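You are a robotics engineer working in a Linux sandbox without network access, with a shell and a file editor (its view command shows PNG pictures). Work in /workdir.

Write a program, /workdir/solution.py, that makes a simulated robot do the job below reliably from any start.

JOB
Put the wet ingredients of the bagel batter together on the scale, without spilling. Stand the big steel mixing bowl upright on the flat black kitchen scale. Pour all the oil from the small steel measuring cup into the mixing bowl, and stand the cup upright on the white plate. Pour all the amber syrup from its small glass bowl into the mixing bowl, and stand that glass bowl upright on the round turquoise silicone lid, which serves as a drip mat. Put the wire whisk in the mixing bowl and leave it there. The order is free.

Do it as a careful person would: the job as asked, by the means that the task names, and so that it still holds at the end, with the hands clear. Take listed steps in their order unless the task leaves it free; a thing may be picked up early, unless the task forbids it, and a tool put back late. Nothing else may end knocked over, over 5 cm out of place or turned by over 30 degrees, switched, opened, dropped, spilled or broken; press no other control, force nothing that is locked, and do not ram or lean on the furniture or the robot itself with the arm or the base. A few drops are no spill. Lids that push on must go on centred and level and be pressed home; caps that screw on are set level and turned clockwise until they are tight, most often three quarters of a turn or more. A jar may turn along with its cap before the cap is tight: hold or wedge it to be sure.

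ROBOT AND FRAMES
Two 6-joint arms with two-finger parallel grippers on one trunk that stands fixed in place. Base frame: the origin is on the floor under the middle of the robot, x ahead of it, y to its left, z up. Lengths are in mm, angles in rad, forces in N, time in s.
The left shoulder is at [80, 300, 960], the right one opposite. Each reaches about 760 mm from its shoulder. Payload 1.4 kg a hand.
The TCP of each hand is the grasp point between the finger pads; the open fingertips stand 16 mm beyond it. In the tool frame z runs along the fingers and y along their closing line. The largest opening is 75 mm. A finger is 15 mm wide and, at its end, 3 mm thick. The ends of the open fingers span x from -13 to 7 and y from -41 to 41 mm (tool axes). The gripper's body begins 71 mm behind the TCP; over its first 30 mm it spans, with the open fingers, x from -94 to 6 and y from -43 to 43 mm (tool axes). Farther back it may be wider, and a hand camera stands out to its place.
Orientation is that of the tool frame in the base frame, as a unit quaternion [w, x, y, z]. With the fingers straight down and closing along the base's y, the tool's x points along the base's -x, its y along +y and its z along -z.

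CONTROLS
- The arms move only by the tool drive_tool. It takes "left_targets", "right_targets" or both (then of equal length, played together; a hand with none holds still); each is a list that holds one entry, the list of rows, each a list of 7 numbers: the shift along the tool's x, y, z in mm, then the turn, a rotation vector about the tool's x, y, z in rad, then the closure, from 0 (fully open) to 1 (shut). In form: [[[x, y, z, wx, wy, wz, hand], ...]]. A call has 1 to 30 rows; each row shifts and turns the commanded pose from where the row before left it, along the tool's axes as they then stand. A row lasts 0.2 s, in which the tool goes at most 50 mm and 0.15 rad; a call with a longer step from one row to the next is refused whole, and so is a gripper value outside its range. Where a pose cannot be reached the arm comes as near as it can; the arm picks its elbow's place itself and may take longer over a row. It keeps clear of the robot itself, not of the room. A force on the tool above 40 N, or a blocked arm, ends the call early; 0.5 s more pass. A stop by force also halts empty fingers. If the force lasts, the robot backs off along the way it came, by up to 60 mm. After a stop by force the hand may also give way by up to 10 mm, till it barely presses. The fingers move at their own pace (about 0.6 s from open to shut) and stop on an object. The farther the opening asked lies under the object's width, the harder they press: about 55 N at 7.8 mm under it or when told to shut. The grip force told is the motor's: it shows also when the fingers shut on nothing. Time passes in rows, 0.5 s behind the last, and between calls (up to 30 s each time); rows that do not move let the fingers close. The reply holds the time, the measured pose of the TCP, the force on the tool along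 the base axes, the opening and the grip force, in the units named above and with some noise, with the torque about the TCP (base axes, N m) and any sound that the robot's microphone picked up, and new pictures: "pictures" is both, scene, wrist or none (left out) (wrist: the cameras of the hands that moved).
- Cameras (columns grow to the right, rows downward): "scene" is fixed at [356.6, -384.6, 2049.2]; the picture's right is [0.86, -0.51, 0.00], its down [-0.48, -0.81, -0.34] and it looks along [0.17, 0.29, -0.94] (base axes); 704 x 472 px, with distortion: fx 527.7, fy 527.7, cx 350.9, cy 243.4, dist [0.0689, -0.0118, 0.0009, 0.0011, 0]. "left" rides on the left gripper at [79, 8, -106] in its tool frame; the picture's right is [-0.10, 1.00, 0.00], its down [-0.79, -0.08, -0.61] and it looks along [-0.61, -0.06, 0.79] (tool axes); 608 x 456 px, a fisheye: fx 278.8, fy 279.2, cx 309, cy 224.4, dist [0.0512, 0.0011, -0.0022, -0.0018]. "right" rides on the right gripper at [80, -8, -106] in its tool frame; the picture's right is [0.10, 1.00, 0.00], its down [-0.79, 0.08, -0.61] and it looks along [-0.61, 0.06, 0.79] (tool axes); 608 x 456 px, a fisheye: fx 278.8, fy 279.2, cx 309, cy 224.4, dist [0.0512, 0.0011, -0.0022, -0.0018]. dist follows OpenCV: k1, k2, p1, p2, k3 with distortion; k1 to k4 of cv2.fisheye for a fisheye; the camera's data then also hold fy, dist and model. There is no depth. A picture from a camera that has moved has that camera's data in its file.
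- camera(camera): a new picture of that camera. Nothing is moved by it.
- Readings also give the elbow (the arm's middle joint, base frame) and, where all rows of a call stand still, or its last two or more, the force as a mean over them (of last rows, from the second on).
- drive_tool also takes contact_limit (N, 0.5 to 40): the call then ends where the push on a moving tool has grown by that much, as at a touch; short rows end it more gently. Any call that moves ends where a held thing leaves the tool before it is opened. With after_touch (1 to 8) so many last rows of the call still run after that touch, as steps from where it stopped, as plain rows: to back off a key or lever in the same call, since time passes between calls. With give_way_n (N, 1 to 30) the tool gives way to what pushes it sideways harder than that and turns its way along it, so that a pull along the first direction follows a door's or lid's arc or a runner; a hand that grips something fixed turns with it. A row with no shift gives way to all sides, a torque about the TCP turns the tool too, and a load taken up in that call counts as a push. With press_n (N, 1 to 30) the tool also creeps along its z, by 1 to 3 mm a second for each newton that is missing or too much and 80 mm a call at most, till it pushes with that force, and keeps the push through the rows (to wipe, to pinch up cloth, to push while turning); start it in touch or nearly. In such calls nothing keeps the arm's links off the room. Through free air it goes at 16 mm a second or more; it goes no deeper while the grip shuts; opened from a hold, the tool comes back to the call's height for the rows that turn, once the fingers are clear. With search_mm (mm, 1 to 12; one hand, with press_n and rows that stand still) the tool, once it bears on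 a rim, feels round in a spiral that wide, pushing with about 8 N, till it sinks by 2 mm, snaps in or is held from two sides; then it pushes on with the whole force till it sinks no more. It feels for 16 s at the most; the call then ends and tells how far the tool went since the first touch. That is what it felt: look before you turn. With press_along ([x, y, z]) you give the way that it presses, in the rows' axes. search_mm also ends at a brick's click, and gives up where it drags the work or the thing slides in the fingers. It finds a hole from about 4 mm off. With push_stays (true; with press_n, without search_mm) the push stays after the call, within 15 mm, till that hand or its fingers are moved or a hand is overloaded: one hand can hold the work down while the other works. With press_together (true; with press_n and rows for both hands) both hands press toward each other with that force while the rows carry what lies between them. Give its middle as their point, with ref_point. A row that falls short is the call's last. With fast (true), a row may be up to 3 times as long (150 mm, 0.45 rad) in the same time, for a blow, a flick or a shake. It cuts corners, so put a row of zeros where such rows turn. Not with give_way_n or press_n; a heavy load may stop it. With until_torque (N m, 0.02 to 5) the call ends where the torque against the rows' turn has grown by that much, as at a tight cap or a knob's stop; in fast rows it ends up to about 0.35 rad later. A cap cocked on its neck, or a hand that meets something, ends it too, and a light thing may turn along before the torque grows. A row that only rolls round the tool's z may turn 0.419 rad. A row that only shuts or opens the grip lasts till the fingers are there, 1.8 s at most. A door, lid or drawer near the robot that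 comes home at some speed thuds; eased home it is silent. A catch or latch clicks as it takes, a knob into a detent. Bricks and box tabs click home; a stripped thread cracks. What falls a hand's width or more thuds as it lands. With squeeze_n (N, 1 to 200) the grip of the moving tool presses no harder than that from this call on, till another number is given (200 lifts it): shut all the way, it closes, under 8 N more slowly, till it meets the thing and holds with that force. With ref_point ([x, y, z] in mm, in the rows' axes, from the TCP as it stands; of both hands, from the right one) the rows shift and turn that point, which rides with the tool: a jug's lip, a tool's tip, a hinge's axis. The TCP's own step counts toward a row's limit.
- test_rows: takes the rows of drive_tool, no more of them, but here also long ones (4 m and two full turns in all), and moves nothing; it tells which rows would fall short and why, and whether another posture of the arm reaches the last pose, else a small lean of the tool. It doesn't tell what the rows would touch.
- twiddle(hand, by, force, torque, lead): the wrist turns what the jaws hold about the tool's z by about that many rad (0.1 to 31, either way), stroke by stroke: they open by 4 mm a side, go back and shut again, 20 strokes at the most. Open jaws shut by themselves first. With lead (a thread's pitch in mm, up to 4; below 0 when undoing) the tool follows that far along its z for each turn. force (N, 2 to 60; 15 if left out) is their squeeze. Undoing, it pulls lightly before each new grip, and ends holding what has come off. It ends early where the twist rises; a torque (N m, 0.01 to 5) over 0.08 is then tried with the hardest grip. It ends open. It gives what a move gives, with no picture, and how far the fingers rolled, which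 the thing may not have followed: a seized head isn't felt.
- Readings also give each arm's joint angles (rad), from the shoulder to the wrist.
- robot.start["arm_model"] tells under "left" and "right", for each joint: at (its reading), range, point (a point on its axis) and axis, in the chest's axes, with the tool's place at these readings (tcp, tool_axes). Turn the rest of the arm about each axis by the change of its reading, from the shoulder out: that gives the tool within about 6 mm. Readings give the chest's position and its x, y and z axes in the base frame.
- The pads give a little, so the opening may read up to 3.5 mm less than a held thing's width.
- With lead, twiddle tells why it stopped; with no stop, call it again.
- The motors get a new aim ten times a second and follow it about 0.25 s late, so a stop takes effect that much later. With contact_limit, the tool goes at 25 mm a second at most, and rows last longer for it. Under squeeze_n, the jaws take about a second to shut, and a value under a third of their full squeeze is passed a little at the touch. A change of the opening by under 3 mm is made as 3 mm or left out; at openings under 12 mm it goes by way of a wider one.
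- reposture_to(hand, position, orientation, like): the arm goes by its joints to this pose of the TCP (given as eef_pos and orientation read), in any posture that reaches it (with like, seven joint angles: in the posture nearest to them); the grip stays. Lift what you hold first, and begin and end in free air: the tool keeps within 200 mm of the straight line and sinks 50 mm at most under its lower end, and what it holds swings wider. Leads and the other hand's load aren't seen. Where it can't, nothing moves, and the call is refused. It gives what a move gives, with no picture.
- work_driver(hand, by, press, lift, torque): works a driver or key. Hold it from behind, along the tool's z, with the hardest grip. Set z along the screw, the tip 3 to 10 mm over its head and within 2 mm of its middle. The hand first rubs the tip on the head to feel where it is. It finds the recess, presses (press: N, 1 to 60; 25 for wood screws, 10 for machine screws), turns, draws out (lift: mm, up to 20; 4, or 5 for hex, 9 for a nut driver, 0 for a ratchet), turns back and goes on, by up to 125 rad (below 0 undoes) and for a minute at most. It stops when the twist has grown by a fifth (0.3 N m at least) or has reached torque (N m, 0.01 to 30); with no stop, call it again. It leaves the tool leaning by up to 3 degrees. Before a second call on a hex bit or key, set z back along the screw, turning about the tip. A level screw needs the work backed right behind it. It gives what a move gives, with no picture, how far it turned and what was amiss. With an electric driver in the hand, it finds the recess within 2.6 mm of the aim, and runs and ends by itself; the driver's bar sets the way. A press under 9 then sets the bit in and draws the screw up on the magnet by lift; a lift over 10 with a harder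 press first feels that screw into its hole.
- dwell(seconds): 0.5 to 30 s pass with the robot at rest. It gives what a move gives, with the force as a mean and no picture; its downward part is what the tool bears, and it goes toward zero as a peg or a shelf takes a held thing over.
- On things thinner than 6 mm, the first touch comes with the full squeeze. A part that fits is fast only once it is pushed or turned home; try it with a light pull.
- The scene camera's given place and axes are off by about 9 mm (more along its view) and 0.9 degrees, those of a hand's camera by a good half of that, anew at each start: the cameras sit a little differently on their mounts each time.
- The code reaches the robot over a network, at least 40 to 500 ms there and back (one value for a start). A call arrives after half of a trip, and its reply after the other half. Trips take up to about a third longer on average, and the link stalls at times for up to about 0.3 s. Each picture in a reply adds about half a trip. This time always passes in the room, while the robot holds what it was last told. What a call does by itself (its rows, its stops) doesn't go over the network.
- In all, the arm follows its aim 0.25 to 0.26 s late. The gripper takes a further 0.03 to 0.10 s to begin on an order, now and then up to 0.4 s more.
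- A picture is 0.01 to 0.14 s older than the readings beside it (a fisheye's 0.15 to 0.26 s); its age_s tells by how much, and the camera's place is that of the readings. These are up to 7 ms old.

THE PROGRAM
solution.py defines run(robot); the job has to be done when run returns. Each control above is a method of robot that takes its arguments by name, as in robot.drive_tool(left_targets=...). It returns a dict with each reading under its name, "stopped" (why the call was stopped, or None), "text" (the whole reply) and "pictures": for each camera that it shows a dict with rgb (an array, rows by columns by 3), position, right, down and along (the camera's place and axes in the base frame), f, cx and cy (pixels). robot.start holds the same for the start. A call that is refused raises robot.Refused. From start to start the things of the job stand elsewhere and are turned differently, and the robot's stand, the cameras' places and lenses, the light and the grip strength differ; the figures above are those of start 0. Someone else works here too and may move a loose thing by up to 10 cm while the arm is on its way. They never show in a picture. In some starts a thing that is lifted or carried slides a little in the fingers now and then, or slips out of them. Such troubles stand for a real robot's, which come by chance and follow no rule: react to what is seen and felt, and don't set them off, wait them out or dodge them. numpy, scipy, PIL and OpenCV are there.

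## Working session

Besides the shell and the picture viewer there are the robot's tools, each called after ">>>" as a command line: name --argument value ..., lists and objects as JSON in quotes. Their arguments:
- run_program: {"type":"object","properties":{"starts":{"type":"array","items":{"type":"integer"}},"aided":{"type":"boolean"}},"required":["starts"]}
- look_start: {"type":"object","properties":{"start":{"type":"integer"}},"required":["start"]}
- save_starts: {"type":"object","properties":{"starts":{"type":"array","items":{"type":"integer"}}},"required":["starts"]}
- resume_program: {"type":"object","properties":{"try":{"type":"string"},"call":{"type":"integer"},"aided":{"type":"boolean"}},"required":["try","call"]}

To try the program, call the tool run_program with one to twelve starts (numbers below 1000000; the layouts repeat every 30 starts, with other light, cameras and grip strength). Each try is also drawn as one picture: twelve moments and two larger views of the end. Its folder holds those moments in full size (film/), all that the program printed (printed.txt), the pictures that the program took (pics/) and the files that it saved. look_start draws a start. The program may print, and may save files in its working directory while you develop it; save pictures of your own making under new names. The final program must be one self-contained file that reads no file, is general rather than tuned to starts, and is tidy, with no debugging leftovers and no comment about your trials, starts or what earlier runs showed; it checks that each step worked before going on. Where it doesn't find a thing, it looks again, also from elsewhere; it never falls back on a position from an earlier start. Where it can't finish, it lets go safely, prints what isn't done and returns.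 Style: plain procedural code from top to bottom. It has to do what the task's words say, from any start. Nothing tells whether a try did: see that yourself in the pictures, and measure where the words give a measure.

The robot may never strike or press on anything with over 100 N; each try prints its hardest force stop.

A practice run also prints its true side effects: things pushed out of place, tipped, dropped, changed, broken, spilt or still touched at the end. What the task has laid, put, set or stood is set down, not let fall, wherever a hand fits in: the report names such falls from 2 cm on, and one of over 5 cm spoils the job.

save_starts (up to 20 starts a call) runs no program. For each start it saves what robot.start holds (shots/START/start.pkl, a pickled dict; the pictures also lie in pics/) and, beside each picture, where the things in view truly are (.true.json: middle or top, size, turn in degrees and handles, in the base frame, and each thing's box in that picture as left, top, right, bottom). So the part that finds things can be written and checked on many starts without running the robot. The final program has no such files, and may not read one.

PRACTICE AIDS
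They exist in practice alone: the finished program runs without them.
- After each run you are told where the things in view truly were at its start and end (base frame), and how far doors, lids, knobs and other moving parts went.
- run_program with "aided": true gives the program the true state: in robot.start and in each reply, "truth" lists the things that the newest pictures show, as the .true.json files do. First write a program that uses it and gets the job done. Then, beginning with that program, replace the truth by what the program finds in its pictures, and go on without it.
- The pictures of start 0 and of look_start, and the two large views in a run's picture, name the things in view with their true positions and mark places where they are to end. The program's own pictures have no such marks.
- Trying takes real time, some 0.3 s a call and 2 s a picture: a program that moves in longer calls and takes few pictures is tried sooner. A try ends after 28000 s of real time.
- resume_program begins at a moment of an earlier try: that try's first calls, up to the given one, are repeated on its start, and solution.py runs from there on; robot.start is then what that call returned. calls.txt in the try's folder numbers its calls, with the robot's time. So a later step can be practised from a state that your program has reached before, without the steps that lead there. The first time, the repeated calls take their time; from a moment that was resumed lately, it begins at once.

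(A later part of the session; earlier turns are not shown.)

```bash
cd /workdir; cat src/a_kin.py src/b_geo.py src/c_move.py
```

```text
"""Stand the mixing bowl on the scale, pour syrup and oil into it and lay the whisk in it.

The scene camera finds the things, and a hand's camera corrects their places before each grip.
Every vessel is pinched by its wall. Lengths are in mm, angles in rad.
"""
import itertools

import cv2
import numpy as np
from scipy.spatial.transform import Rotation

DEG = np.pi / 180
UP = np.array([0.0, 0.0, 1.0])
FLAT = np.array([1.0, 1.0, 0.0])


class Setback(Exception):
    """A step did not work as planned."""


# ---------------------------------------------------------------- small mathematics
# Most functions take whole arrays of vectors, poses or joint angles at once.


def turn(vector):
    """Rotation matrices of rotation vectors."""
    vector = np.array(vector, float)
    return Rotation.from_rotvec(vector.reshape(-1, 3)).as_matrix().reshape(vector.shape + (3,))


def turn_of(matrix):
    """Rotation vectors of rotation matrices."""
    return Rotation.from_matrix(np.array(matrix).reshape(-1, 3, 3)).as_rotvec().reshape(matrix.shape[:-1])


def about(axis, angle):
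    return turn(np.multiply.outer(angle, np.eye(3)[axis]))


def apply(matrix, vector):
    return (matrix @ np.asarray(vector, float)[..., None])[..., 0]


def inverse(matrix):
    return np.swapaxes(matrix, -1, -2)


def norm(vector):
    return np.sqrt(np.einsum("...i,...i", vector, vector))


def unit(vector):
    return vector / (norm(vector)[..., None] + 1e-9)


def level(angle):
    """Horizontal unit vectors with these headings."""
    return np.stack([np.cos(angle), np.sin(angle), np.zeros_like(angle)], -1)


def heading_of(vector):
    return np.arctan2(vector[..., 1], vector[..., 0])


def tilt_of(axes):
    return np.arccos(np.clip(axes[..., 2, 2], -1, 1))


def short_of(value, wanted):
    return np.maximum(wanted - value, 0)


def grid(*values):
    """All combinations of the values, as one array for each."""
    return np.array(list(itertools.product(*values)), float).T


def search(cost, guess, spread, rounds=10, count=160):
    """The parameters of least cost and that cost, by breeding the best samples with ever less noise."""
    random = np.random.default_rng(0)
    best, spread = np.array(guess, float, ndmin=2), np.array(spread, float)
    for share in np.geomspace(1, 0.04, rounds):
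        one, two, three = best[random.integers(len(best), size=(3, count))]
        bred = one + random.random((count, 1))**2 * (two - three) + share * spread * random.standard_normal(one.shape)
        tried = np.vstack([best, bred])
        costs = cost(tried)
        best = tried[np.argsort(costs)[:count // 8]]
    return best[0], costs.min()


# ---------------------------------------------------------------- kinematics
# An arm is a dict. Its "skew" and "sag" tell how the hand truly lies against its readings.

UPPER_ARM, FOREARM, WRIST_LINK = 264.0, 252.25, 74.0
WRIST_TO_TCP = np.array([44.0, 0.0, 166.3])
LINK_TO_TOOL = np.array([[0.0, 0, 1], [0, 1, 0], [-1, 0, 0]])
ELBOW_ZERO = 1.811
JOINT_LOW = np.array([-2.583, -1.536, ELBOW_ZERO - np.pi / 2, -1.536, 0.035, -2.059])
JOINT_HIGH = np.array([3.019, 2.059, 3.054, 1.536, 3.107, 2.059])
JOINT_SPARE = np.array([0.01, 0.01, 0.07, 0.01, 0.01, 0.01])
SHOULDER = np.eye(6)[1]


def arm_chain(arm, q):
    """Shoulder, elbow, forearm's end, wrist, wrist link's axes, TCP and tool axes, as read."""
    side, q = arm["side"], np.moveaxis(q, -1, 0)
    plane = about(2, side * q[0])
    shoulder = arm["base"] + 20 * plane[..., 0]
    elbow = shoulder + UPPER_ARM * (plane @ about(1, q[1] - np.pi / 2))[..., 0]
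    end = elbow + FOREARM * (plane @ about(1, q[1] + q[2] - ELBOW_ZERO))[..., 0]
    link = plane @ about(1, q[1] + q[2] + q[3] - np.pi / 2)
    wrist = end + WRIST_LINK * link[..., 0]
    axes = link @ about(2, side * (np.pi / 2 - q[4])) @ about(0, side * q[5]) @ LINK_TO_TOOL
    return shoulder, elbow, end, wrist, link, wrist + axes @ WRIST_TO_TCP, axes


def tool_pose(arm, q):
    """Where the hand truly is at these joint angles: TCP and tool axes."""
    position, axes = arm_chain(arm, q)[5:]
    return position - arm["sag"] * UP, axes @ arm["skew"]


def solve_arm(arm, position, axes):
    """Joint angles for tool poses, and the slack left to the arm's limits (mm or degrees)."""
    side, axes = arm["side"], axes @ arm["skew"].T
    wrist = position + arm["sag"] * UP - axes @ WRIST_TO_TCP - arm["base"]
    heading = heading_of(wrist)
    m = about(2, -heading) @ axes @ LINK_TO_TOOL.T
    yaw = np.arcsin(np.clip(m[..., 1, 0], -1, 1))
    pitch = np.arctan2(-m[..., 2, 0], m[..., 0, 0])
    roll = np.arctan2(-m[..., 1, 2], m[..., 1, 1])
    out = norm(wrist[..., :2]) - 20 - WRIST_LINK * np.cos(pitch)
    up = wrist[..., 2] + WRIST_LINK * np.sin(pitch)
    span = np.hypot(out, up)
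    bend = np.arccos(np.clip((span**2 - UPPER_ARM**2 - FOREARM**2) / (2 * UPPER_ARM * FOREARM), -1, 1))
    upper = np.arctan2(-up, out) - np.arctan2(FOREARM * np.sin(bend), UPPER_ARM + FOREARM * np.cos(bend))
    q = np.stack([side * heading, upper + np.pi / 2, bend + ELBOW_ZERO - np.pi / 2,
                  pitch - upper - bend + np.pi / 2 - ELBOW_ZERO, np.pi / 2 - side * yaw, side * roll], -1)
    to_limits = np.delete(np.minimum(q - JOINT_LOW, JOINT_HIGH - q), 2, -1).min(-1) / DEG
    return q, np.minimum.reduce([UPPER_ARM + FOREARM - span, span - 170, to_limits, 75 - np.abs(yaw) / DEG])


def raised(arm, q, height):
    """Joint angles with the hand higher by a turn of the shoulder alone, which is the truest move."""
    reach = norm((arm_chain(arm, q)[5] - arm["base"]) * FLAT) - 20
    return q - np.multiply.outer(height / np.maximum(reach, 200), SHOULDER)


# ---------------------------------------------------------------- shapes and clearance
# A thing is a pose (at, axes): the middle of its underside, or for the whisk that of its axis.
# x runs toward the cup's handle, the whisk's wires and the scale's far end.

COUNTER, COUNTER_EDGE, BACK_ROW = 910.0, 380.0, 865.0
HEIGHT = {"bowl": 125.0, "cup": 52.0, "glass": 50.0, "lid": 20.0, "plate": 20.0, "scale": 18.0, "whisk": 0.0}
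RADIUS = {"bowl": 129.0, "cup": 39.0, "glass": 42.0, "lid": 57.0, "plate": 99.0, "scale": 139.0}
SEAT = {"scale": np.array([18.0, 0, 18]), "lid": np.array([0.0, 0, 20]), "plate": np.array([0.0, 0, 8])}
TARGET = {"bowl": "scale", "glass": "lid", "cup": "plate", "whisk": "bowl"}
LEEWAY = {"bowl": 30.0, "glass": 19.0, "cup": 45.0}
DRAIN_TIME = {"glass": 22.0, "cup": 8.0}
PROFILE = {
    "bowl": np.array([[0, 6], [54.5, 6], [76, 21], [99, 46], [113, 76], [120, 121], [127, 122.0]]),
    "cup": np.array([[0, 2], [34, 2], [35.5, 46], [37, 50.0]]),
    "glass": np.array([[0, 2], [20, 2], [32, 15], [37.5, 30], [39.8, 48.0]]),
}
SCALE_HALF = np.array([110.0, 85.0])
CUP_HANDLE = np.array([[x, 0, 50, 9.0] for x in range(48, 121, 12)])
WHISK_BALLS = np.array([[x, 0, 0, 10.0] for x in range(-134, -13, 15)]
                       + [[5, 0, 0, 9], [25, 0, 0, 13], [52, 0, 0, 20], [85, 0, 0, 26], [117, 0, 0, 27]])
WHISK_HANDLE, WHISK_GRIP, WHISK_BALLOON = np.array([[-76, 0, 0], [-106, 0, 0], [117, 0, 0.0]])
WHISK_HEIGHT, WHISK_SLOPE, WHISK_LEAN = 19.3, 3.7 * DEG, 35 * DEG
SMALL_RING, LARGE_RING = (level(np.arange(0, 360, step) * DEG) for step in (45, 20))


def shell_balls(name):
    """Balls (x, y, z, radius) that cover a thing, in its own frame."""
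    if name == "whisk":
        return WHISK_BALLS
    ring = LARGE_RING if name == "bowl" else SMALL_RING
    balls = np.vstack([np.c_[ring * r + UP * z, np.full(len(ring), 2)] for r, z in PROFILE[name][[1, -3, -1]]])
    return np.vstack([balls, CUP_HANDLE]) if name == "cup" else balls


def finger_balls(opening):
    back = np.array([0, 8, 16, 26, 38, 52.0])
    low, high, thick = 5 + 0.1 * back, -2 - 0.75 * back, np.interp(back, [0, 12, 52], [3, 4.5, 14])
    edges = [np.c_[x, y + 0 * back, 16 - back, 0 * back] for x, y in ((low, 0), (low, thick), (high, 0))]
    one = np.vstack(edges + [[[0, 16, -58, 15], [-30, 10, -58, 15], [-62, 10, -62, 13]]]) + [0, opening / 2, 0, 0]
    return np.vstack([one, one * [1, -1, 1, 1]])


def hand_balls(arm):
    """The gripper's body, the wrist's barrel, the camera's stalk and the camera, in the tool frame."""
    body = [[x, y, -80, 18] for x in (-10, -44, -78) for y in (-28, 28)]
    barrel = [[-44, 0, z, 32] for z in (-112, -145, -180)]
    y = -8.0 * arm["side"]
    return np.array(body + barrel + [[10, y, -128, 7], [35, y, -124, 7], [58, y, -120, 7], [86, y, -115, 16]])


def placed(balls, position, axes):
    """Balls of a frame in the base frame: middles (poses x balls x 3) and radii."""
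    return position[..., None, :] + balls[:, :3] @ inverse(axes), balls[:, 3]


def arm_balls(arm, q):
    """Balls that cover an arm up to its fingers: ten on the upper arm and forearm first, the camera last."""
    shoulder, elbow, end, wrist, link = arm_chain(arm, q)[:5]
    along = unit(end - elbow)
    root = elbow + 14 * along + 58 * np.cross(along, link[..., 1])
    links = [shoulder + (elbow - shoulder) * t for t in (0.5, 0.75)] + [elbow]
    links += [root + (end - root) * t for t in np.linspace(0, 1, 7)] + [wrist + 65 * link[..., 2]]
    hand, radii = placed(hand_balls(arm), *tool_pose(arm, q))
    return np.concatenate([np.stack(links, -2), hand], -2), np.r_[36, 36, 42, [32] * 6, 36, 40, radii]


def box_distance(outside):
    """Signed distance to a box, from how far a point lies beyond each pair of its sides."""
    return norm(np.maximum(outside, 0)) + np.minimum(outside.max(-1), 0)


def distance_to(name, local):
    """Distance to a thing from points in its own frame."""
    if name == "whisk":
        return (norm(local[..., None, :] - WHISK_BALLS[::2, :3]) - WHISK_BALLS[::2, 3] - 3).min(-1)
    above = np.abs(local[..., 2:] - HEIGHT[name] / 2) - HEIGHT[name] / 2
    radial = norm(local[..., :2])[..., None]
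    if name == "scale":
        return box_distance(np.concatenate([np.abs(local[..., :2]) - SCALE_HALF, above], -1))
    if name not in PROFILE:
        return box_distance(np.concatenate([radial - RADIUS[name], above], -1))
    start, step = PROFILE[name][:-1], np.diff(PROFILE[name], axis=0)
    offset = np.concatenate([radial, local[..., 2:]], -1)[..., None, :] - start
    share = np.clip((offset * step).sum(-1) / (step**2).sum(-1), 0, 1)
    distance = norm(offset - share[..., None] * step).min(-1) - 2
    if name == "cup":
        return np.minimum(distance, box_distance(np.abs(local - [82, 0, 50]) - [45, 10, 2]))
    return distance


def gap(middles, radii, things, counter=True):
    """Least room between the balls and the things, the counter and what stands at its back."""
    room = np.full(middles.shape[:-1], 200.0)
    if counter:
        room = box_distance(np.stack([COUNTER_EDGE - middles[..., 0], middles[..., 2] - COUNTER], -1))
        room = np.minimum(room, box_distance(middles[..., ::2] * [-1, 1] + [BACK_ROW, -COUNTER - 130]))
    for name, (at, axes) in things.items():
        near = norm(middles - at - UP * HEIGHT[name] / 2) - radii < (140 if name == "glass" else 220)
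        room[near] = np.minimum(room[near], distance_to(name, (middles[near] - at) @ axes))
    return (room - radii).min(-1)


def without(things, *names):
    return {name: pose for name, pose in things.items() if name not in names}


def standing(things, name, pose):
    """The upright pose at the height of what it stands on there: its target or the counter."""
    place = pose[0] * FLAT + COUNTER * UP
    if name in PROFILE and TARGET[name] in things:
        at, axes = things[TARGET[name]]
        place[..., 2] += SEAT[TARGET[name]][2] * (distance_to(TARGET[name], (place - at) @ axes + UP) < 0)
    return place, about(2, heading_of(pose[1][:, 0]))


def in_place(things, name):
    """Whether a thing stands on the middle of its target, or the whisk leans in the mixing bowl."""
    if name not in things or TARGET[name] not in things:
        return False
    at, axes = things[TARGET[name]]
    if name == "whisk":
        return norm(things[name][0] - at - 100 * UP) < 90
    return norm((things[name][0] - at - axes @ SEAT[TARGET[name]]) * FLAT) < LEEWAY[name]


def room_around(arm, q, things, front=None):
    """Room around the arm and the balls in `front` (tool frame), and between camera and forearm."""
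    middles, radii = arm_balls(arm, q)
    own = (norm(middles[..., :10, :] - middles[..., -1:, :]) - radii[:10] - radii[-1]).min(-1)
    room = np.minimum(gap(middles, radii, things), own - 10)
    return room if front is None else np.minimum(room, gap(*placed(front, *tool_pose(arm, q)), things))


def strain(arm, pose, things, front=None, margin=25, rises=0):
    """Joint angles for tool poses, and a cost for coming near the arm's limits or the things, there or higher up."""
    q, slack = solve_arm(arm, *pose)
    room = room_around(arm, np.stack([raised(arm, q, rise) for rise in np.ravel(rises)]), things, front).min(0)
    return q, 6 * short_of(slack, 1.5) + 0.3 * short_of(slack, 10) + 4 * short_of(room, 6) + 0.5 * short_of(room, margin)


# A hold is the pose of a held thing in the tool frame.


def hold_of(tool, thing):
    return apply(inverse(tool[1]), thing[0] - tool[0]), inverse(tool[1]) @ thing[1]


def thing_pose(hold, tool):
    return tool[0] + apply(tool[1], hold[0]), tool[1] @ hold[1]


def holding_pose(hold, at, axes):
    """Tool poses that bring the held thing to these poses."""
    tool_axes = axes @ inverse(hold[1])
    return at - apply(tool_axes, hold[0]), tool_axes


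def front_balls(arm):
    """The fingers and what they hold."""
    if arm["holds"] is None:
        return finger_balls(arm["opening"])
    return np.vstack([finger_balls(12), np.column_stack(placed(shell_balls(arm["holds"]), *arm["hold"]))])


# ---------------------------------------------------------------- motion
# bot holds the robot, its last readings, the arms and the things. An arm's "aim" is its command.

FULL_OPENING = 75.0
PARKED = np.array([-0.75, -0.45, 1.45, 1.1, np.pi / 2, 0])
LEVERS = np.array([550, 550, 400, 240, 180, 120.0])
USUAL_SAG = 2.0
LOAD_SAG = {None: 0, "bowl": 18, "glass": 8, "cup": 8, "whisk": 6}


def joints(bot, arm):
    return np.delete(bot["readings"][arm["name"] + "_joint angles"], 2)


def hand_pose(bot, arm):
    return tool_pose(arm, joints(bot, arm))


def grip_width(bot, arm):
    return bot["readings"][arm["name"] + "_grip_width"]


def anchor(bot, arm, q):
    """Command these joint angles outright, so that the rows which follow start from a known pose."""
    arm["aim"] = q
    position, axes = arm_chain(arm, q)[5:]
    x, y, z, w = Rotation.from_matrix(axes).as_quat()
    bot["readings"] = bot["robot"].reposture_to(hand=arm["name"], position=position.tolist(), orientation=[w, x, y, z],
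                                                like=np.insert(q, 2, 0).tolist())


def drive(bot, arm, path, **options):
    """Command these joint angles, one set a row."""
    for first in range(0, len(path), 30):
        part = np.vstack([arm["aim"], path[first:first + 30]])
        positions, axes = arm_chain(arm, part)[5:]
        back = inverse(axes[:-1])
        closure = np.full(len(back), 1 - arm["opening"] / FULL_OPENING)
        rows = np.c_[apply(back, np.diff(positions, axis=0)), turn_of(back @ axes[1:]), closure]
        bot["readings"] = bot["robot"].drive_tool(**{arm["name"] + "_targets": [rows.tolist()]}, **options)
        arm["aim"] = part[-1]
        position, reached = arm_chain(arm, joints(bot, arm))[5:]
        astray = norm(position - positions[-1]) > 70 or norm(turn_of(reached.T @ axes[-1])) > 20 * DEG
        if bot["readings"]["stopped"] or astray:
            anchor(bot, arm, joints(bot, arm))
            raise Setback(f"the {arm['name']} arm did not get through")


def follow(bot, arm, stops, speed=1.0):
    """Run through these joint angles, starting and ending softly; speed 1 peaks at 200 mm/s."""
    stops = np.vstack([arm["aim"], np.clip(stops, JOINT_LOW + JOINT_SPARE, JOINT_HIGH - JOINT_SPARE)])
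    fine = np.vstack([stops[:1]] + [np.linspace(a, b, 20)[1:] for a, b in zip(stops, stops[1:])])
    positions, axes = arm_chain(arm, fine)[5:]
    steps = np.maximum(norm(np.diff(positions, axis=0)) / 40, norm(turn_of(inverse(axes[:-1]) @ axes[1:])) / 0.12)
    length = np.r_[0, np.cumsum(steps + 1e-6)] / speed
    count = int(length[-1] + min(length[-1], 3)) + 1
    pace = np.minimum(np.minimum(np.arange(1, count + 1), np.arange(count, 0, -1)), 4)
    marks = np.r_[np.cumsum(pace) / pace.sum(), 1] * length[-1]
    drive(bot, arm, np.stack([np.interp(marks, length, joint) for joint in fine.T], -1))


def set_opening(bot, arm, opening, rows=4, **options):
    arm["opening"] = opening
    drive(bot, arm, np.tile(arm["aim"], (rows, 1)), **options)


def settle(bot, arm, goal, within=2.0, tries=9):
    """Move the command on, past the joints' friction, until the soft arm reads the goal."""
    wanted, before = tool_pose(arm, goal), None
    for _ in range(tries):
        now = joints(bot, arm)
        position, axes = tool_pose(arm, now)
        if norm(position - wanted[0]) < within and norm(turn_of(axes.T @ wanted[1])) < 1.5 * DEG:
            return
        step = goal - now
        if before is not None:
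            stuck = (np.abs(now - before) < 0.3 * np.abs(step)) & (np.abs(step) * LEVERS > 1)
            step += stuck * np.sign(step) * 2 / LEVERS
        before = now
        follow(bot, arm, goal + np.clip(arm["aim"] + step - goal, -0.1, 0.1), 0.4)


def lower(bot, arm, height, push=12):
    """Turn the shoulder until the TCP is down at this height, or bears on something."""
    sinking, stalled = False, 0
    for _ in range(24):
        before = hand_pose(bot, arm)[0][2]
        if before < height + 1 or stalled > (push if sinking else push + 30):
            return
        step = min(max(before - height - 8, 4), 25, before - height + 1)
        follow(bot, arm, raised(arm, arm["aim"], -step), 0.3)
        sunk = before - hand_pose(bot, arm)[0][2]
        sinking = sinking or sunk > 0.6 * step
        stalled = 0 if sunk > 0.6 * step else stalled + step - sunk


def via_points(arm, q):
    """Joint angles above, beside and behind a posture, with the hand as level as it is there."""
    position, axes = tool_pose(arm, q)
    up, back, aside = grid([25, 55, 100, 160, 230], [0, 50, 120, 220], [-0.15, 0, 0.15])
    inward = unit((arm["base"] - position) * FLAT)
    points, slack = solve_arm(arm, position + np.outer(up, UP) + np.outer(back, inward), axes)
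    points[:, 0] += aside
    return np.vstack([points[slack > 2], raised(arm, q, np.array([30, 60, 120, 200])), np.r_[q[0], PARKED[1:]]])


def find_route(bot, arm, start, goal, margin=28):
    """Stops on a short way to the goal that keeps the margin, or as much room as its two ends have."""
    front, things, ends = front_balls(arm), bot["things"], np.array([start, goal])
    end_places, end_axes = tool_pose(arm, ends)
    end_room = room_around(arm, ends, things, front)

    def legs(a, b):
        q = np.linspace(*np.broadcast_arrays(a, b), 14, axis=-2)
        positions, axes = tool_pose(arm, q)
        room = room_around(arm, q, things, front)
        wanted = np.minimum(margin, (end_room + 0.25 * norm(positions[..., None, :] - end_places)).min(-1))
        lack = short_of(room, wanted - 2) + 10 * short_of(room, np.minimum(wanted - 4, 6))
        if arm["holds"] in ("cup", "glass"):
            lack += 10 * short_of(max(tilt_of(end_axes @ arm["hold"][1]).max() + DEG, 14 * DEG), tilt_of(axes @ arm["hold"][1])) / DEG
        return norm((b - a) * LEVERS) + 40 * lack.max(-1), lack.max(-1)

    if legs(start, goal)[1] == 0:
        return [goal]
    leaving, arriving = (np.vstack([q, via_points(arm, q)]) for q in ends)
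    (out_cost, out_lack), (in_cost, in_lack) = legs(start, leaving), legs(arriving, goal)
    least = out_cost[:, None] + in_cost + norm((leaving[:, None] - arriving) * LEVERS)
    order = np.argsort(least, axis=None)
    best = (np.inf,)
    for batch in np.array_split(order[:900], 12):
        i, j = np.unravel_index(batch, least.shape)
        if least[i[0], j[0]] > best[0]:
            break
        cost, lack = legs(leaving[i], arriving[j])
        cost, lack = cost + out_cost[i] + in_cost[j], np.maximum.reduce([lack, out_lack[i], in_lack[j]])
        k = cost.argmin()
        best = min(best, (cost[k], lack[k], i[k], j[k]))
    if best[1] > 45:
        raise Setback(f"no free way for the {arm['name']} arm")
    return [leaving[best[2]], arriving[best[3]], goal]


def travel(bot, arm, goal):
    route = np.array(find_route(bot, arm, joints(bot, arm), goal))
    follow(bot, arm, raised(arm, route, LOAD_SAG[arm["holds"]]), 0.5 if arm["holds"] else 1.0)


def park(bot, arm):
    """Take the arm up and aside. How its hand truly lies has to be found anew after that."""
    travel(bot, arm, PARKED)
    anchor(bot, arm, PARKED)
    arm["skew"], arm["sag"] = np.eye(3), USUAL_SAG
```

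```bash
cd /workdir; cat src/d_cam.py src/e_scene.py
```

```text
# ---------------------------------------------------------------- pictures and outlines
# A view is a picture's dict with "axes" (right, down and along as columns) and "lab" added.

RIM = {"bowl": (124.8, 124.0, 4.2, 1.2), "cup": (37.2, 50.6, 1.8, 1.4), "glass": (40.0, 48.0, 2.0, 2.0),
       "lid": (53.0, 16.0, 4.0, 4.0), "plate": (97.0, 18.0, 2.5, 2.0)}  # radius, height, half width, half depth
FLANK = {"bowl": np.array([[76, 19], [100, 45], [114, 75], [120.5, 110]]),
         "cup": np.array([[35.0, 4], [36.2, 46]]),
         "glass": np.array([[23, 2], [31, 10], [36, 19], [39, 29], [40.5, 43]])}
ARC = 6  # points in a piece of outline


def view_of(picture):
    axes = np.array([picture["right"], picture["down"], picture["along"]], float).T
    lab = cv2.cvtColor(cv2.GaussianBlur(np.asarray(picture["rgb"], np.float32) / 255, (0, 0), 0.6), cv2.COLOR_RGB2Lab)
    shown = np.pad(np.ones(np.subtract(lab.shape[:2], 6), np.float32), 3)
    return dict(picture, position=np.array(picture["position"], float), axes=turn(turn_of(axes)), lab=lab, shown=shown)


def scene_view(bot):
    """A new picture of the scene camera, with the arms marked as not shown."""
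    view = view_of(bot["robot"].camera(camera="scene")["pictures"]["scene"])
    view["position"] += bot["scene shift"]
    for arm in bot["arms"]:
        fingers = placed(finger_balls(grip_width(bot, arm)), *hand_pose(bot, arm))
        for middles, radii in (arm_balls(arm, joints(bot, arm)), fingers):
            sizes = (radii + 14) * view["f"] / norm(middles - view["position"])
            for spot, size in zip(pixels(view, middles), sizes):
                cv2.circle(view["shown"], (int(spot[0]), int(spot[1])), int(size), 0, -1)
    return view


def hand_view(bot, arm):
    """A new picture of a hand's camera at rest, placed where that camera truly is."""
    set_opening(bot, arm, arm["opening"], 1, pictures="wrist")
    view, tool = view_of(bot["readings"]["pictures"][arm["name"]]), hand_pose(bot, arm)
    at, axes = hold_of(arm_chain(arm, joints(bot, arm))[5:], (view["position"], view["axes"]))
    view["position"], view["axes"] = thing_pose((at + arm["mount"], axes), tool)
    hide_fingers(view, tool, grip_width(bot, arm))
    return view


def hide_fingers(view, tool, width):
    finger = np.array([[4, 0, 16], [4, 4, 16], [5, 6, 4], [9, 13, -28], [9, 22, -45], [-40, 0, -36], [-80, 0, -60.0]])
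    body = grid([-90, 6], [-45, 45], [-100, -50]).T
    for corners in ((finger + [0, width / 2, 0]) * [1, -1, 1], finger + [0, width / 2, 0], body):
        cv2.fillConvexPoly(view["shown"], cv2.convexHull(np.int32(pixels(view, tool[0] + corners @ tool[1].T))), 0)


def pixels(view, points):
    """Where points of the base frame show in the picture."""
    x, y, z = np.moveaxis((points - view["position"]) @ view["axes"], -1, 0)
    k = view["dist"]
    if view["model"] == "fisheye":
        radial = np.hypot(x, y) + 1e-9
        angle = np.arctan2(radial, z)
        scale = angle * np.polyval([*k[3::-1], 1], angle**2) / radial
        u, v = x * scale, y * scale
    else:
        x, y = x / z, y / z
        square = x * x + y * y
        scale = np.polyval([k[4], k[1], k[0], 1], np.minimum(square, 2)) + 2 * (k[2] * y + k[3] * x)
        u, v = x * scale + k[3] * square, y * scale + k[2] * square
    return np.stack([view["cx"] + view["f"] * u, view["cy"] + view["fy"] * v], -1)


def read_at(image, spots):
    """The image's values at pixel places; zero outside of it."""
    flat = np.nan_to_num(spots.reshape(-1, 2), nan=-9).astype(np.float32)
    padded = np.pad(flat, ((0, -len(flat) % 512), (0, 0))).reshape(-1, 512, 2)
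    values = cv2.remap(image, padded, None, cv2.INTER_LINEAR)
    return values.reshape((-1,) + image.shape[2:])[:len(flat)].reshape(spots.shape[:-1] + image.shape[2:])


def straight_arcs(corners, pieces):
    """Arcs along the line between two corners (... x 2 x 3)."""
    share = np.linspace(0, 1, pieces * ARC).reshape(pieces, ARC, 1)
    return corners[..., None, :1, :] * (1 - share) + corners[..., None, 1:, :] * share


def outline(name, eye):
    """Arcs of a thing's outline in its own frame, for each eye (eyes x arcs x points x 3); NaN where hidden."""
    if name == "scale":
        sides = np.array([[[-98, 84, 16], [98, 84, 16]], [[109, -73, 16], [109, 73, 16.0]]])
        return straight_arcs(np.vstack([sides, sides * [-1, -1, 1]]), 3).reshape(1, -1, ARC, 3)
    radius, height, width, depth = RIM[name]
    facing, eyes = heading_of(eye)[:, None, None], eye[:, None, None]
    outward = level(facing + np.linspace(0, 2 * np.pi, 12 * ARC, endpoint=False).reshape(12, ARC))
    rim = radius * outward + height * UP
    aside = unit(np.cross(np.cross(UP, outward), rim - eyes))
    reach = aside * [width, width, depth]
    aside = reach * [width, width, depth] / norm(reach)[..., None] + aside * short_of(norm(reach), norm(rim - eyes) / 480)[..., None]
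    if name not in FLANK or eye[0, 2] > 600:
        return np.concatenate([rim - aside] + [rim + aside] * (name in FLANK), 1)

    def past_rim(points):
        """How far from the middle the lines of sight cross the rim's plane."""
        share = (height - points[..., 2:]) / np.maximum(eyes[..., 2:] - points[..., 2:], 1)
        return norm((points + share * (eyes - points)) * FLAT)[..., None]

    z = np.linspace(FLANK[name][0, 1], FLANK[name][-1, 1], 3 * ARC)
    r = np.interp(z, FLANK[name][:, 1], FLANK[name][:, 0])
    graze = (r - np.gradient(r, z) * (z - eye[:, 2:])) / norm(eye[:, :2])[:, None]
    graze = np.arccos(np.where(np.abs(graze) < 1, graze, np.nan))
    flanks = np.concatenate([r[:, None] * level(facing[:, 0] + side * graze) + z[:, None] * UP for side in (1, -1)], 1)
    flanks = flanks.reshape(-1, 6, ARC, 3)
    arcs = [rim - aside, rim + aside, np.where(past_rim(flanks) > radius, flanks, np.nan)]
    if name == "bowl":
        floor = 54.5 * outward + 9 * UP
        arcs.append(np.where(past_rim(floor) < radius - width, floor, np.nan))
    return np.concatenate(arcs, 1)


def slopes_of(view, blur):
    """How steeply the colour changes to the right and downward, with slow changes of the light taken out."""
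    band = cv2.GaussianBlur(view["lab"], (0, 0), blur) - 0.6 * cv2.GaussianBlur(view["lab"], (0, 0), 2 * blur + 1.5)
    band *= np.float32([1.3, 1.95, 1.95]) * np.float32(blur + 1)
    return [cv2.Sobel(band, cv2.CV_32F, *order, scale=1 / 8) for order in ((1, 0), (0, 1))]


def in_picture(view, spots):
    return (read_at(view["shown"], spots) > 0.99).all(-1)


def edge_strength(view, slopes, arcs):
    """How clearly and evenly the picture changes across each arc, from 0 to 1."""
    spots = pixels(view, arcs)
    tangent = unit(np.gradient(spots, axis=-2)).astype(np.float32)
    across, down = (read_at(slope, spots) for slope in slopes)
    over = across * tangent[..., 1:] - down * tangent[..., :1]
    along = across * tangent[..., :1] + down * tangent[..., 1:]
    signal = norm(over.mean(-2))
    noise = np.sqrt((over.var(-2) + (along**2).mean(-2)).sum(-1))
    return np.where(in_picture(view, spots), signal / (signal + noise + 3), 0.2)


def fit_pose(view, name, guess, spread, pivot=None):
    """The pose that fits a thing's outline best near a guess, and how well it does (0 to 1).

    The spread tells how far it may be shifted along the guess's axes (mm), and turned about
    these axes through the pivot (degrees).
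    """
    spread, pivot = np.array(spread, float) * [1, 1, 1, DEG, DEG, DEG], guess[0] if pivot is None else pivot

    def pose(x):
        swing = turn(x[..., 3:] * spread[3:] @ guess[1].T)
        return pivot + apply(swing, guess[0] - pivot) + x[..., :3] * spread[:3] @ guess[1].T, swing @ guess[1]

    def arcs(x):
        at, axes = pose(x)
        return outline(name, apply(inverse(axes), view["position"] - at)) @ inverse(axes)[:, None] + at[:, None, None]

    free, best = (spread > 0) * 1.0, np.zeros(6)
    for blur, count, share in ((2.5, 500, 1.0) if view["model"] == "fisheye" else (1.0, 100, 1.0), (0.7, 200, 0.3)):
        slopes = slopes_of(view, blur)
        best = search(lambda x: 0.006 * (x**2).sum(-1) - edge_strength(view, slopes, arcs(x)).mean(-1),
                      best, share * free, 12, count)[0]
    shown = in_picture(view, pixels(view, arcs(best[None])))
    return pose(best), edge_strength(view, slopes, arcs(best[None]))[shown].sum() / max(shown.sum(), 0.4 * shown.size)


def fit_handle(view, guess):
    """The whisk's pose near a guess, and how well it fits: steel shows streaks along the handle, stone does not."""
    cells = np.stack(np.meshgrid(np.arange(-190, 190, 1.5), np.arange(-130, 130, 1.5), [0.0], indexing="ij"), -1)[:, :, 0]
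    best = guess, 0
    for yaw in np.arange(-24, 25, 2) * DEG:
        axes = about(2, yaw) @ guess[1]
        points = guess[0] + guess[1] @ WHISK_HANDLE + cells @ axes.T
        spots = pixels(view, points + 5 * UP)
        free = cv2.erode(np.float32(read_at(view["shown"], spots) > 0.99), np.ones((7, 5)))
        light = np.log(read_at(view["lab"], spots)[..., 0] + 10)
        along, across = (cv2.blur(np.abs(cv2.Sobel(light, -1, *order)), (3, 5)) for order in ((0, 1), (1, 0)))
        streak = free * (across - along) / (across + along + 0.1)
        strip = cv2.blur(streak, (7, 73))
        beside = np.maximum(np.roll(strip, 13, 1), np.roll(strip, -13, 1)).clip(0)
        behind = np.roll(cv2.blur(streak, (11, 13)), 47, 0)
        score = (cv2.blur(streak, (11, 73)) - 0.5 * beside - 0.2 * behind) * (points[..., 0] > COUNTER_EDGE + 15)
        if score.max() > best[1]:
            best = (points.reshape(-1, 3)[score.argmax()] - axes @ WHISK_HANDLE, axes), score.max()
    return best


def calibrate_mount(bot, arm):
    """Find from the open fingers in its picture how far a hand's camera sits off its given place."""
    back = np.linspace(1, 44, 3 * ARC).reshape(3, ARC)
    outer = np.stack([4 + 0.1 * back, np.interp(back, [0, 12, 44], [3.95, 5.1, 11.2]), 16 - back], -1)
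    inner = np.stack([0.5 - 0.75 * back, 0 * back - 0.7, 16 - back], -1)
    best = 0
    for posture in (PARKED, PARKED - [0, 0, 0, 0.5, 0, 0], PARKED + [0.7, 0, 0, 0, 0, 0]):
        follow(bot, arm, posture)
        view, (position, axes) = hand_view(bot, arm), hand_pose(bot, arm)
        view["shown"][3:-3, 3:-3] = 1
        finger = np.vstack([outer, inner]) + [0, grip_width(bot, arm) / 2, 0]
        edges, slopes = np.vstack([finger, finger * [1, -1, 1]]), slopes_of(view, 1.0)
        shift, cost = search(lambda x: -edge_strength(view, slopes, position + (edges + x[:, None, None]) @ axes.T).mean(-1),
                             np.zeros(3), np.full(3, 6), 12, 400)
        if -cost > best:
            best, arm["mount"] = -cost, arm["mount"] - shift
        if best > 0.65:
            break
    follow(bot, arm, PARKED)


# ---------------------------------------------------------------- finding things from above

CELL = 3.0
MAP = np.stack(np.meshgrid(np.arange(300, 930, CELL), np.arange(-850, 850, CELL), [0.0], indexing="ij"), -1)[:, :, 0]
PATTERN = {  # cue, its height, the band that shows it, the band around it that does not
    "bowl": ("steel", 122, (92, 116), (122, 140)), "scale": ("dark", 16, (-90, -5), (5, 18)),
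    "plate": ("white", 16, (0, 92), (106, 118)), "lid": ("teal", 18, (0, 50), (62, 72)),
    "glass": ("amber", 17, (0, 27), (38, 50)), "cup": ("olive", 18, (0, 24), (45, 56)),
}
LEAST_MATCH = {"bowl": 0.45, "scale": 0.45, "plate": 0.45, "lid": 0.7, "glass": 0.5, "cup": 0.6, "whisk": 0.55}
CLEAR_OUTLINE = 0.33


def ramp(value, low, high):
    return np.clip((value - low) / (high - low), 0, 1)


def cues_of(view):
    """Images of how well each pixel matches a kind of surface, judged against the counter."""
    stone = pixels(view, MAP[40:180:2, 160:400:2] + COUNTER * UP)
    stone = stone[read_at(view["shown"], stone) > 0.99]
    base = np.median(read_at(view["lab"], stone), axis=0)
    light = view["lab"][..., 0] / base[0]
    a, b = (view["lab"][..., i] - base[i] * light for i in (1, 2))
    rough = np.sqrt(cv2.GaussianBlur((light - cv2.GaussianBlur(light, (0, 0), 1.5))**2, (0, 0), 1.5))
    smooth = ramp(rough / np.median(read_at(rough, stone)), 0.7, 0.35)
    dark = ramp(light, 0.85, 0.6)
    cues = {"dark": dark, "steel": np.maximum(dark, smooth) if view["model"] == "fisheye" else dark,
            "white": smooth * ramp(light, 1.0, 1.12), "teal": ramp(-a - 0.3 * b, 4, 11),
            "amber": ramp(b, 32, 48), "olive": ramp(b - 1.5 * a, 5, 13) * ramp(b, 48, 38),
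            "grey": ramp(np.hypot(a, b), 16, 10), "light": light}
    return {name: cue.astype(np.float32) for name, cue in cues.items()}


def free_cells(view, things, height):
    """Cells of the map at this height which neither the arms nor the things hide."""
    free = cv2.erode(read_at(view["shown"], pixels(view, MAP + height * UP)), np.ones((3, 3))) > 0.99
    for name, (at, axes) in things.items():
        top = at[2] + HEIGHT[name]
        if top > height and name != "whisk":
            share = (view["position"][2] - top) / (view["position"][2] - height)
            local = (view["position"] * (1 - share) + MAP * share - at) * FLAT @ axes + UP * (HEIGHT[name] - 1)
            free &= norm(local[..., :2]) > RADIUS[name] + 2 if name != "scale" else distance_to(name, local) > 2
    return free


def best_cell(scores, near, farthest):
    """Middle, index and score of the best cell of a stack of maps, on the counter or near a place."""
    allowed = (MAP[..., 0] > COUNTER_EDGE - 10) & (MAP[..., 0] < farthest)
    if near is not None:
        allowed &= norm((MAP - near) * FLAT) < 220
    scores = np.where(allowed, scores, -1)
    index, row, column = np.unravel_index(scores.argmax(), scores.shape)
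    return MAP[row, column], index, scores.max()


def mean_over(image, cells):
    """For each cell of a map, the mean over a pattern of cells around it."""
    return cv2.filter2D(np.float32(image), -1, np.float32(cells / cells.sum()))


def pattern_cells(yaw):
    steps = np.arange(-66, 67) * CELL
    return np.stack(np.meshgrid(steps, steps, indexing="ij"), -1) @ about(2, yaw)[:2, :2]


def find_by_surface(view, cues, name, others, near):
    """A thing's rough pose and how well it matches, by a patch of its colour and size."""
    cue, height, *bands = PATTERN[name]
    floor = COUNTER if near is None else near[2]
    free = free_cells(view, others, floor + height)
    image = free * read_at(cues[cue], pixels(view, MAP + (floor + height) * UP))
    yaws, scores = np.arange(-30, 31, 6) * DEG if name == "scale" else np.zeros(1), []
    for yaw in yaws:
        out = box_distance(np.abs(pattern_cells(yaw)) - SCALE_HALF) if name == "scale" else norm(pattern_cells(yaw))
        parts = [(out >= low) & (out < high) for low, high in bands]
        inside, around = (mean_over(image, part) / (0.3 + 0.7 * mean_over(free, part)) for part in parts)
        scores.append(inside - around)
    at, index, score = best_cell(np.array(scores), near, BACK_ROW - 10)
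    return (at + floor * UP, about(2, yaws[index])), score


def find_whisk(view, cues, others, near):
    """The whisk's handle is a bright, even bar on speckled stone; its wires streak on from one end."""
    light, grey = (read_at(cues[cue], pixels(view, MAP + (COUNTER + 14) * UP)) for cue in ("light", "grey"))
    free = free_cells(view, others, COUNTER + 14)
    bright = grey * ramp(100 * light / (cv2.medianBlur(np.uint8(np.clip(100 * light, 0, 255)), 21) + 1.0), 1.0, 1.2)
    slope = np.stack([cv2.Sobel(light, -1, 0, 1), cv2.Sobel(light, -1, 1, 0)], -1)
    slope /= np.median(norm(slope[40:180][free[40:180]]))
    yaws, scores = np.arange(0, 180, 3) * DEG, []
    for yaw in yaws:
        lengthwise, crosswise = np.moveaxis(np.abs(slope @ about(2, yaw)[:2, :2]), -1, 0)
        bar = np.where(free, bright + ramp(lengthwise, 0.7, 0.1), 0.8)
        streak = free * grey * (crosswise - lengthwise) / (crosswise + lengthwise + 0.5)
        along, across = np.moveaxis(pattern_cells(yaw), -1, 0)
        middle, short = np.abs(across) < 4.5, np.abs(along) < 56
        left, right = (mean_over(bar, short & (np.abs(across - aside) < 6)) for aside in (19, -19))
        ends = mean_over(bar, middle & (np.abs(np.abs(along) - 69) < 7))
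        handle = 0.5 * mean_over(bar, middle & short) - 0.4 * np.maximum(left, right) - 0.1 * ends
        for way in (1, -1):
            wires = mean_over(streak, np.abs(across) < np.interp(way * along, [64, 170, 198], [6, 28, 20], 0, 0))
            scores.append(handle + 2 * np.minimum(wires, 0.17))
    at, index, score = best_cell(np.array(scores), near, 720)
    yaw = yaws[index // 2] + np.pi * (index % 2)
    return (at + 78 * level(yaw) + (COUNTER + WHISK_HEIGHT) * UP, about(2, yaw) @ about(1, -WHISK_SLOPE)), score


def find_by_rim(view, name, things):
    """An emptied vessel shows no colour, so its rim is sought; away from its last place it has to be clearer."""
    last, axes = things[name]
    cells = MAP[(norm((MAP - last) * FLAT) < 130) & (MAP[..., 0] < max(BACK_ROW - 20, last[0] + 10))]
    at = standing(things, name, (cells, axes))[0]
    rim = at[:, None, None] + outline(name, view["position"] - last[None])
    clarity = edge_strength(view, slopes_of(view, 1.0), rim).mean(-1) - 0.08 * ramp(norm(at - last), 12, 40)
    return (at[clarity.argmax()], axes), clarity.max()


def find_bar(view, hub, edge, shifts):
    """The heading in which a bar with this edge stands out from a hub, and how clearly it shows."""
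    yaws, shifts = grid(np.arange(0, 360, 2) * DEG, shifts)
    arcs = straight_arcs(np.array([edge, np.multiply(edge, [1, -1, 1])]), 3).reshape(-1, ARC, 3)
    arcs = (arcs + shifts[:, None, None, None] * [0, 1, 0]) @ inverse(about(2, yaws))[:, None]
    strength = edge_strength(view, slopes_of(view, 0.7), hub + arcs).mean(-1)
    return yaws[strength.argmax()], strength.max()


def leaning_whisk(bowl, heading, roll=0.0):
    """The whisk's pose with its wires on the mixing bowl's floor and its handle on the rim."""
    axes = about(2, heading) @ about(1, WHISK_LEAN) @ about(0, roll)
    return bowl + 32 * level(heading) + 32 * UP - axes @ WHISK_BALLOON, axes


def find(bot, view, cues, name):
    """A thing's pose in a view from above, or None if it does not show."""
    things = bot["things"]
    held = {arm["holds"]: thing_pose(arm["hold"], hand_pose(bot, arm)) for arm in bot["arms"] if arm["holds"]}
    others, near = without({**things, **held}, name), things[name][0] if name in things else None
    if name == "whisk":
        if near is not None and near[2] > COUNTER + 40 and "bowl" in things:
            heading, clarity = find_bar(view, things["bowl"][0], [[72, 9, 108], [158, 9, 163]], np.arange(-18, 19, 6))
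            if clarity > CLEAR_OUTLINE:
                return leaning_whisk(things["bowl"][0], heading + np.pi)
        pose, match = find_whisk(view, cues, others, near)
        return pose if match > LEAST_MATCH[name] else None
    pose, match = find_by_surface(view, cues, name, others, near)
    if match > LEAST_MATCH[name]:
        bot["emptied"].discard(name)
    elif name in bot["emptied"] and name in things:
        pose, clarity = find_by_rim(view, name, things)
        if clarity < CLEAR_OUTLINE:
            return None
    else:
        return None
    at, axes = fit_pose(view, name, standing(things, name, pose), (6, 6, 0, 0, 0, 3 * (name == "scale")))[0]
    return at, about(2, find_bar(view, at, [[50, 8, 50], [118, 9, 50]], [0])[0]) if name == "cup" else axes
```

```bash
cd /workdir; cat src/f_plan.py
```

```text
# ---------------------------------------------------------------- planning grips, rests and pours

WALL = {"bowl": (123.0, 21 * DEG, 26), "cup": (36.5, 2 * DEG, 13), "glass": (39.5, 7 * DEG, 13)}  # radius, flare, depth
OPENING = {"bowl": 62.0, "cup": 38.0, "glass": 38.0, "whisk": 56.0}
BEARABLE_LEAN = {"bowl": 2 * DEG, "cup": 5 * DEG, "glass": 8 * DEG}
POUR_TILTS = (38, 58, 78, 98, 118, 18)  # degrees, in the order of their planning
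RISES = (0, 35, 75)


def pinch(name, thing, side, x):
    """Tool poses that pinch a vessel's wall, the holds that come of it, and how awkward they are.

    The fingers run along the wall, one way or the other by `side`. x holds the heading from the
    pinch to the vessel's middle, the fingers' dip, and their lean, twist and shift against the wall.
    """
    radius, flare, depth = WALL[name]
    heading, dip, lean, twist, shift = np.moveaxis(x[..., :5], -1, 0)
    inward, cos, sin = level(heading), np.cos(dip)[..., None], np.sin(dip)[..., None]
    down, along = inward * np.sin(flare) - UP * np.cos(flare), side * np.cross(inward, UP)
    ahead, under = cos * along + sin * down, cos * down - sin * along
    axes = np.stack([under, np.cross(ahead, under), ahead], -1)
    pivot = thing[0] + UP * HEIGHT[name] - radius * inward + depth / 3 * down
    lever = depth * (2 / 3 * down + 0.45 * along * cos / np.maximum(sin, 0.3)) - 16 * ahead
    swing = about(2, twist) @ turn(side * along * lean[..., None])
    pose = pivot + apply(swing, lever + 30 * shift[..., None] * axes[..., 1]), swing @ axes
    awkward = (lean**2 + twist**2) / BEARABLE_LEAN[name]**2 + (dip / DEG - 33)**2 / 36 + 36 * shift**2
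    return pose, hold_of((pivot + lever, axes), thing), awkward


def handle_grip(name, thing, side, x):
    """As pinch, for the whisk's handle; x holds the fingers' slant along it and their roll about it."""
    slant, roll = x[..., 0], x[..., 1]
    axes = thing[1] @ about(0, roll) @ about(1, slant) @ np.diag([-side, side, -1.0])
    pose = thing[0] + thing[1] @ WHISK_GRIP - 6 * axes[..., 2], axes
    return pose, hold_of(pose, thing), (slant / DEG / 12)**2 + (roll / DEG / 5)**2


def grip_of(name, thing, side, x):
    return (handle_grip if name == "whisk" else pinch)(name, thing, side, x)


def sinking_cost(arm, things, name, pose, front=None):
    """What speaks against tool poses that are reached from above; the light mixing bowl gets a wide berth."""
    q, cost = strain(arm, pose, things, front, 24, RISES)
    if name == "bowl":
        return cost
    balls = arm_balls(arm, np.stack([raised(arm, q, rise) for rise in RISES]))
    return cost + 4 * short_of(gap(*balls, {"bowl": things["bowl"]}, False).min(0), 16)


def grip_cost(arm, things, name, pose):
    """What speaks against these tool poses for a grip; the fingers need play on their way down."""
    fingers, radii = placed(finger_balls(OPENING[name]), *pose)
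    room = gap(fingers, radii, without(things, name), counter=name != "whisk")
    cost = sinking_cost(arm, things, name, pose) + 4 * short_of(room, 5) + 0.5 * short_of(room, 15)
    if name == "whisk":
        return cost
    play = np.minimum.reduce([gap(fingers + rise * UP, radii, {name: things[name]}, False) for rise in (0, 7, 14)])
    return cost + 4 * short_of(play, 5) + 0.5 * short_of(play, 9)


def rest_of(name, things, y):
    """Poses of a thing where it is to end, and how awkward they are.

    y holds its heading, then a vessel's shift and tilt or the whisk's roll. The mixing bowl
    leaves the hand a little more room beside the glass.
    """
    at, axes = things[TARGET[name]]
    if name == "whisk":
        return leaning_whisk(at, y[..., 0], y[..., 1]), 0
    seat = at + axes @ SEAT[TARGET[name]]
    if name == "bowl" and "glass" in things and not in_place(things, "glass"):
        seat += 8 * unit((seat - things["glass"][0]) * FLAT)
    shift, tilt = (np.concatenate([part, 0 * part[..., :1]], -1) for part in (60 * y[..., 1:3], 0.3 * y[..., 3:5]))
    return (seat + shift, turn(tilt) @ about(2, y[..., 0])), (norm(shift) / 4)**2 + (norm(tilt) / DEG / 2)**2


def rest_cost(arm, things, name, hold, y):
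    rest, awkward = rest_of(name, things, y)
    cost = sinking_cost(arm, without(things, name), name, holding_pose(hold, *rest), finger_balls(OPENING[name]))
    room = gap(*placed(shell_balls(name), *rest), without(things, name, TARGET[name]), False)
    return cost + awkward + 4 * short_of(room, 6) + 0.3 * short_of(room, 30)


def plan_grip(things, name, arm, side, guess=None):
    """The parameters and the cost of the best grip from which the thing can also be put in its place."""
    def cost(x):
        pose, hold, awkward = grip_of(name, things[name], side, x)
        stray = 0 if guess is None else 60 * ((x - guess)[:, :5]**2).sum(-1)
        return awkward + stray + grip_cost(arm, things, name, pose) + rest_cost(arm, things, name, hold, x[:, 5:])

    if guess is not None:
        return search(cost, guess, np.full(10, 0.06))
    facing = heading_of(things[name][0] - arm["base"]) + side * np.pi / 2
    first, second = ([0], [0]) if name == "whisk" else (facing + np.array([-0.8, -0.4, 0, 0.4]) * side, [0.55])
    starts = grid(first, second, [0], [0], [0], np.arange(0, 6.2, 0.3), [0], [0], [0], [0]).T
    return search(cost, starts, np.full(10, 0.2), 18, 300)


def choose_grip(arms, things, name):
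    """Cost, arm, side and parameters of the best grip. A vessel has to pour from it, best of all inward."""
    options = []
    for arm, side in itertools.product(arms, (1, -1)):
        if max(norm(things[place][0] - arm["base"]) for place in (name, TARGET[name])) < 900:
            x, cost = plan_grip(things, name, arm, side)
            options.append((cost + 5 * (name in DRAIN_TIME and side != arm["side"]), arm, side, x))
    for cost, arm, side, x in sorted(options, key=lambda option: option[0]):
        holding = dict(arm, holds=name, hold=grip_of(name, things[name], side, x)[1])
        if cost < 250 and (name not in DRAIN_TIME or plan_pour(without(things, name), holding) is not None):
            return cost, arm, side, x
    return np.inf, None, None, None


def plan_rest(things, arm, guess=None):
    """Parameters and joint angles that put the held thing in its place."""
    name, hold = arm["holds"], arm["hold"]
    starts = grid(np.arange(0, 6.2, 0.15), [0], [0], [0], [0]).T if guess is None else guess
    y = search(lambda y: rest_cost(arm, things, name, hold, y) + (0 if guess is None else 60 * ((y - guess)**2).sum(-1)),
               starts, np.full(5, 0.15 if guess is None else 0.05))[0]
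    return y, solve_arm(arm, *holding_pose(hold, *rest_of(name, things, y)[0]))[0]


def plan_aloft(things, arm, pose, height):
    """Joint angles that hold a thing upright so high above a pose, or nearer by if that is too far."""
    def lifted(y):
        goal = pose[0] + height * UP + y[..., 1:] * [100, 100, height], about(2, y[..., 0]) @ pose[1]
        q, cost = strain(arm, holding_pose(arm["hold"], *goal), things, finger_balls(12))
        return q, cost + 4 * short_of(gap(*placed(shell_balls(arm["holds"]), *goal), things, False), min(height, 15))

    y = search(lambda y: lifted(y)[1] + 15 * (y**2).sum(-1) + 100 * short_of(y[:, 3], 0), np.zeros(4), np.full(4, 0.4))[0]
    return lifted(y)[0]


def plan_look(things, arm, name, spot, distance, steepness, near):
    """Joint angles near the given ones from which the hand's camera has a free view of a thing at a spot."""
    front, banking = front_balls(arm), tool_pose(arm, near)[1][2, 1]
    aside = -0.25 * np.sign(arm["hold"][0][1]) if arm["holds"] else 0
    shares, in_the_way = np.linspace(0.1, 0.8, 12), without(things, name, "scale", "whisk")

    def cost(q):
        position, axes = tool_pose(arm, q)
        eye = position + axes @ [80, 0, -106]
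        sight = spot - eye
        x, y, z = apply(inverse(axes), unit(sight)).T
        aim = (np.arctan2(-x, z) / DEG - 19)**2 / 9 + ((y - aside) / 0.15)**2 + ((axes[:, 2, 1] - banking) / 0.08)**2
        slant = short_of(np.arcsin(-unit(sight)[:, 2]) / DEG, steepness)**2 / 4
        blocked = short_of(gap(eye[:, None] + shares[:, None] * sight[:, None], 12 + 40 * shares, in_the_way, False), 0)
        return (4 * strain(arm, (position, axes), things, front, 40)[1] + aim + slant + 2 * blocked
                + ((norm(sight) - distance) / 20)**2 + (norm((q - near) * LEVERS) / 80)**2)

    return search(cost, near, np.full(6, 0.3), 16, 240)[0]


def plan_pour(things, arm):
    """Joint angles that tip the held vessel ever farther, with its lip over the mixing bowl; None if there are none."""
    name, hold, bowl, front = arm["holds"], arm["hold"], things["bowl"][0], front_balls(arm)
    away = heading_of(hold[1].T @ hold[0])

    def tipped(tilt, plan):
        """A plan holds the lip's place on the rim, the heading of the pour and the lip's position."""
        axes = about(2, plan[..., 1]) @ about(1, tilt * DEG) @ about(2, -plan[..., 0])
        lip = RADIUS[name] * level(plan[..., 0]) + HEIGHT[name] * UP
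        return strain(arm, holding_pose(hold, plan[..., 2:] - apply(axes, lip), axes), things, front, 30)

    def cost(plan):
        off = norm((plan[:, 2:] + 12 * level(plan[:, 1]) - bowl) * FLAT)
        change = (((plan - before) / [0.1, 0.1, 12, 12, 12])**2).sum(-1)
        return (4 * tipped(tilt, plan)[1] + 40 * short_of(1.0, np.abs(plan[:, 0] - away))
                + (off / (12 if tilt > 30 else 25))**2 + 0.15 * plan[:, 4] + (1 if plans else 0.1) * change)

    plans = {}
    for tilt in POUR_TILTS:
        facing = heading_of(bowl - arm["base"]) + away - heading_of(hold[1][2])
        before = plans[min(plans, key=lambda other: abs(other - tilt))] if plans else np.r_[away, facing, bowl + 180 * UP]
        plans[tilt] = search(cost, before, [0.3, 0.3, 30, 30, 20], 12)[0]
    stops = np.array([tipped(tilt, plans[tilt])[0] for tilt in sorted(plans)])
    over_bowl = all(norm((plan[2:] - bowl) * FLAT) < (85 if tilt > 30 else 115) for tilt, plan in plans.items())
    return stops if over_bowl and room_around(arm, stops, things, front).min() > 8 else None
```

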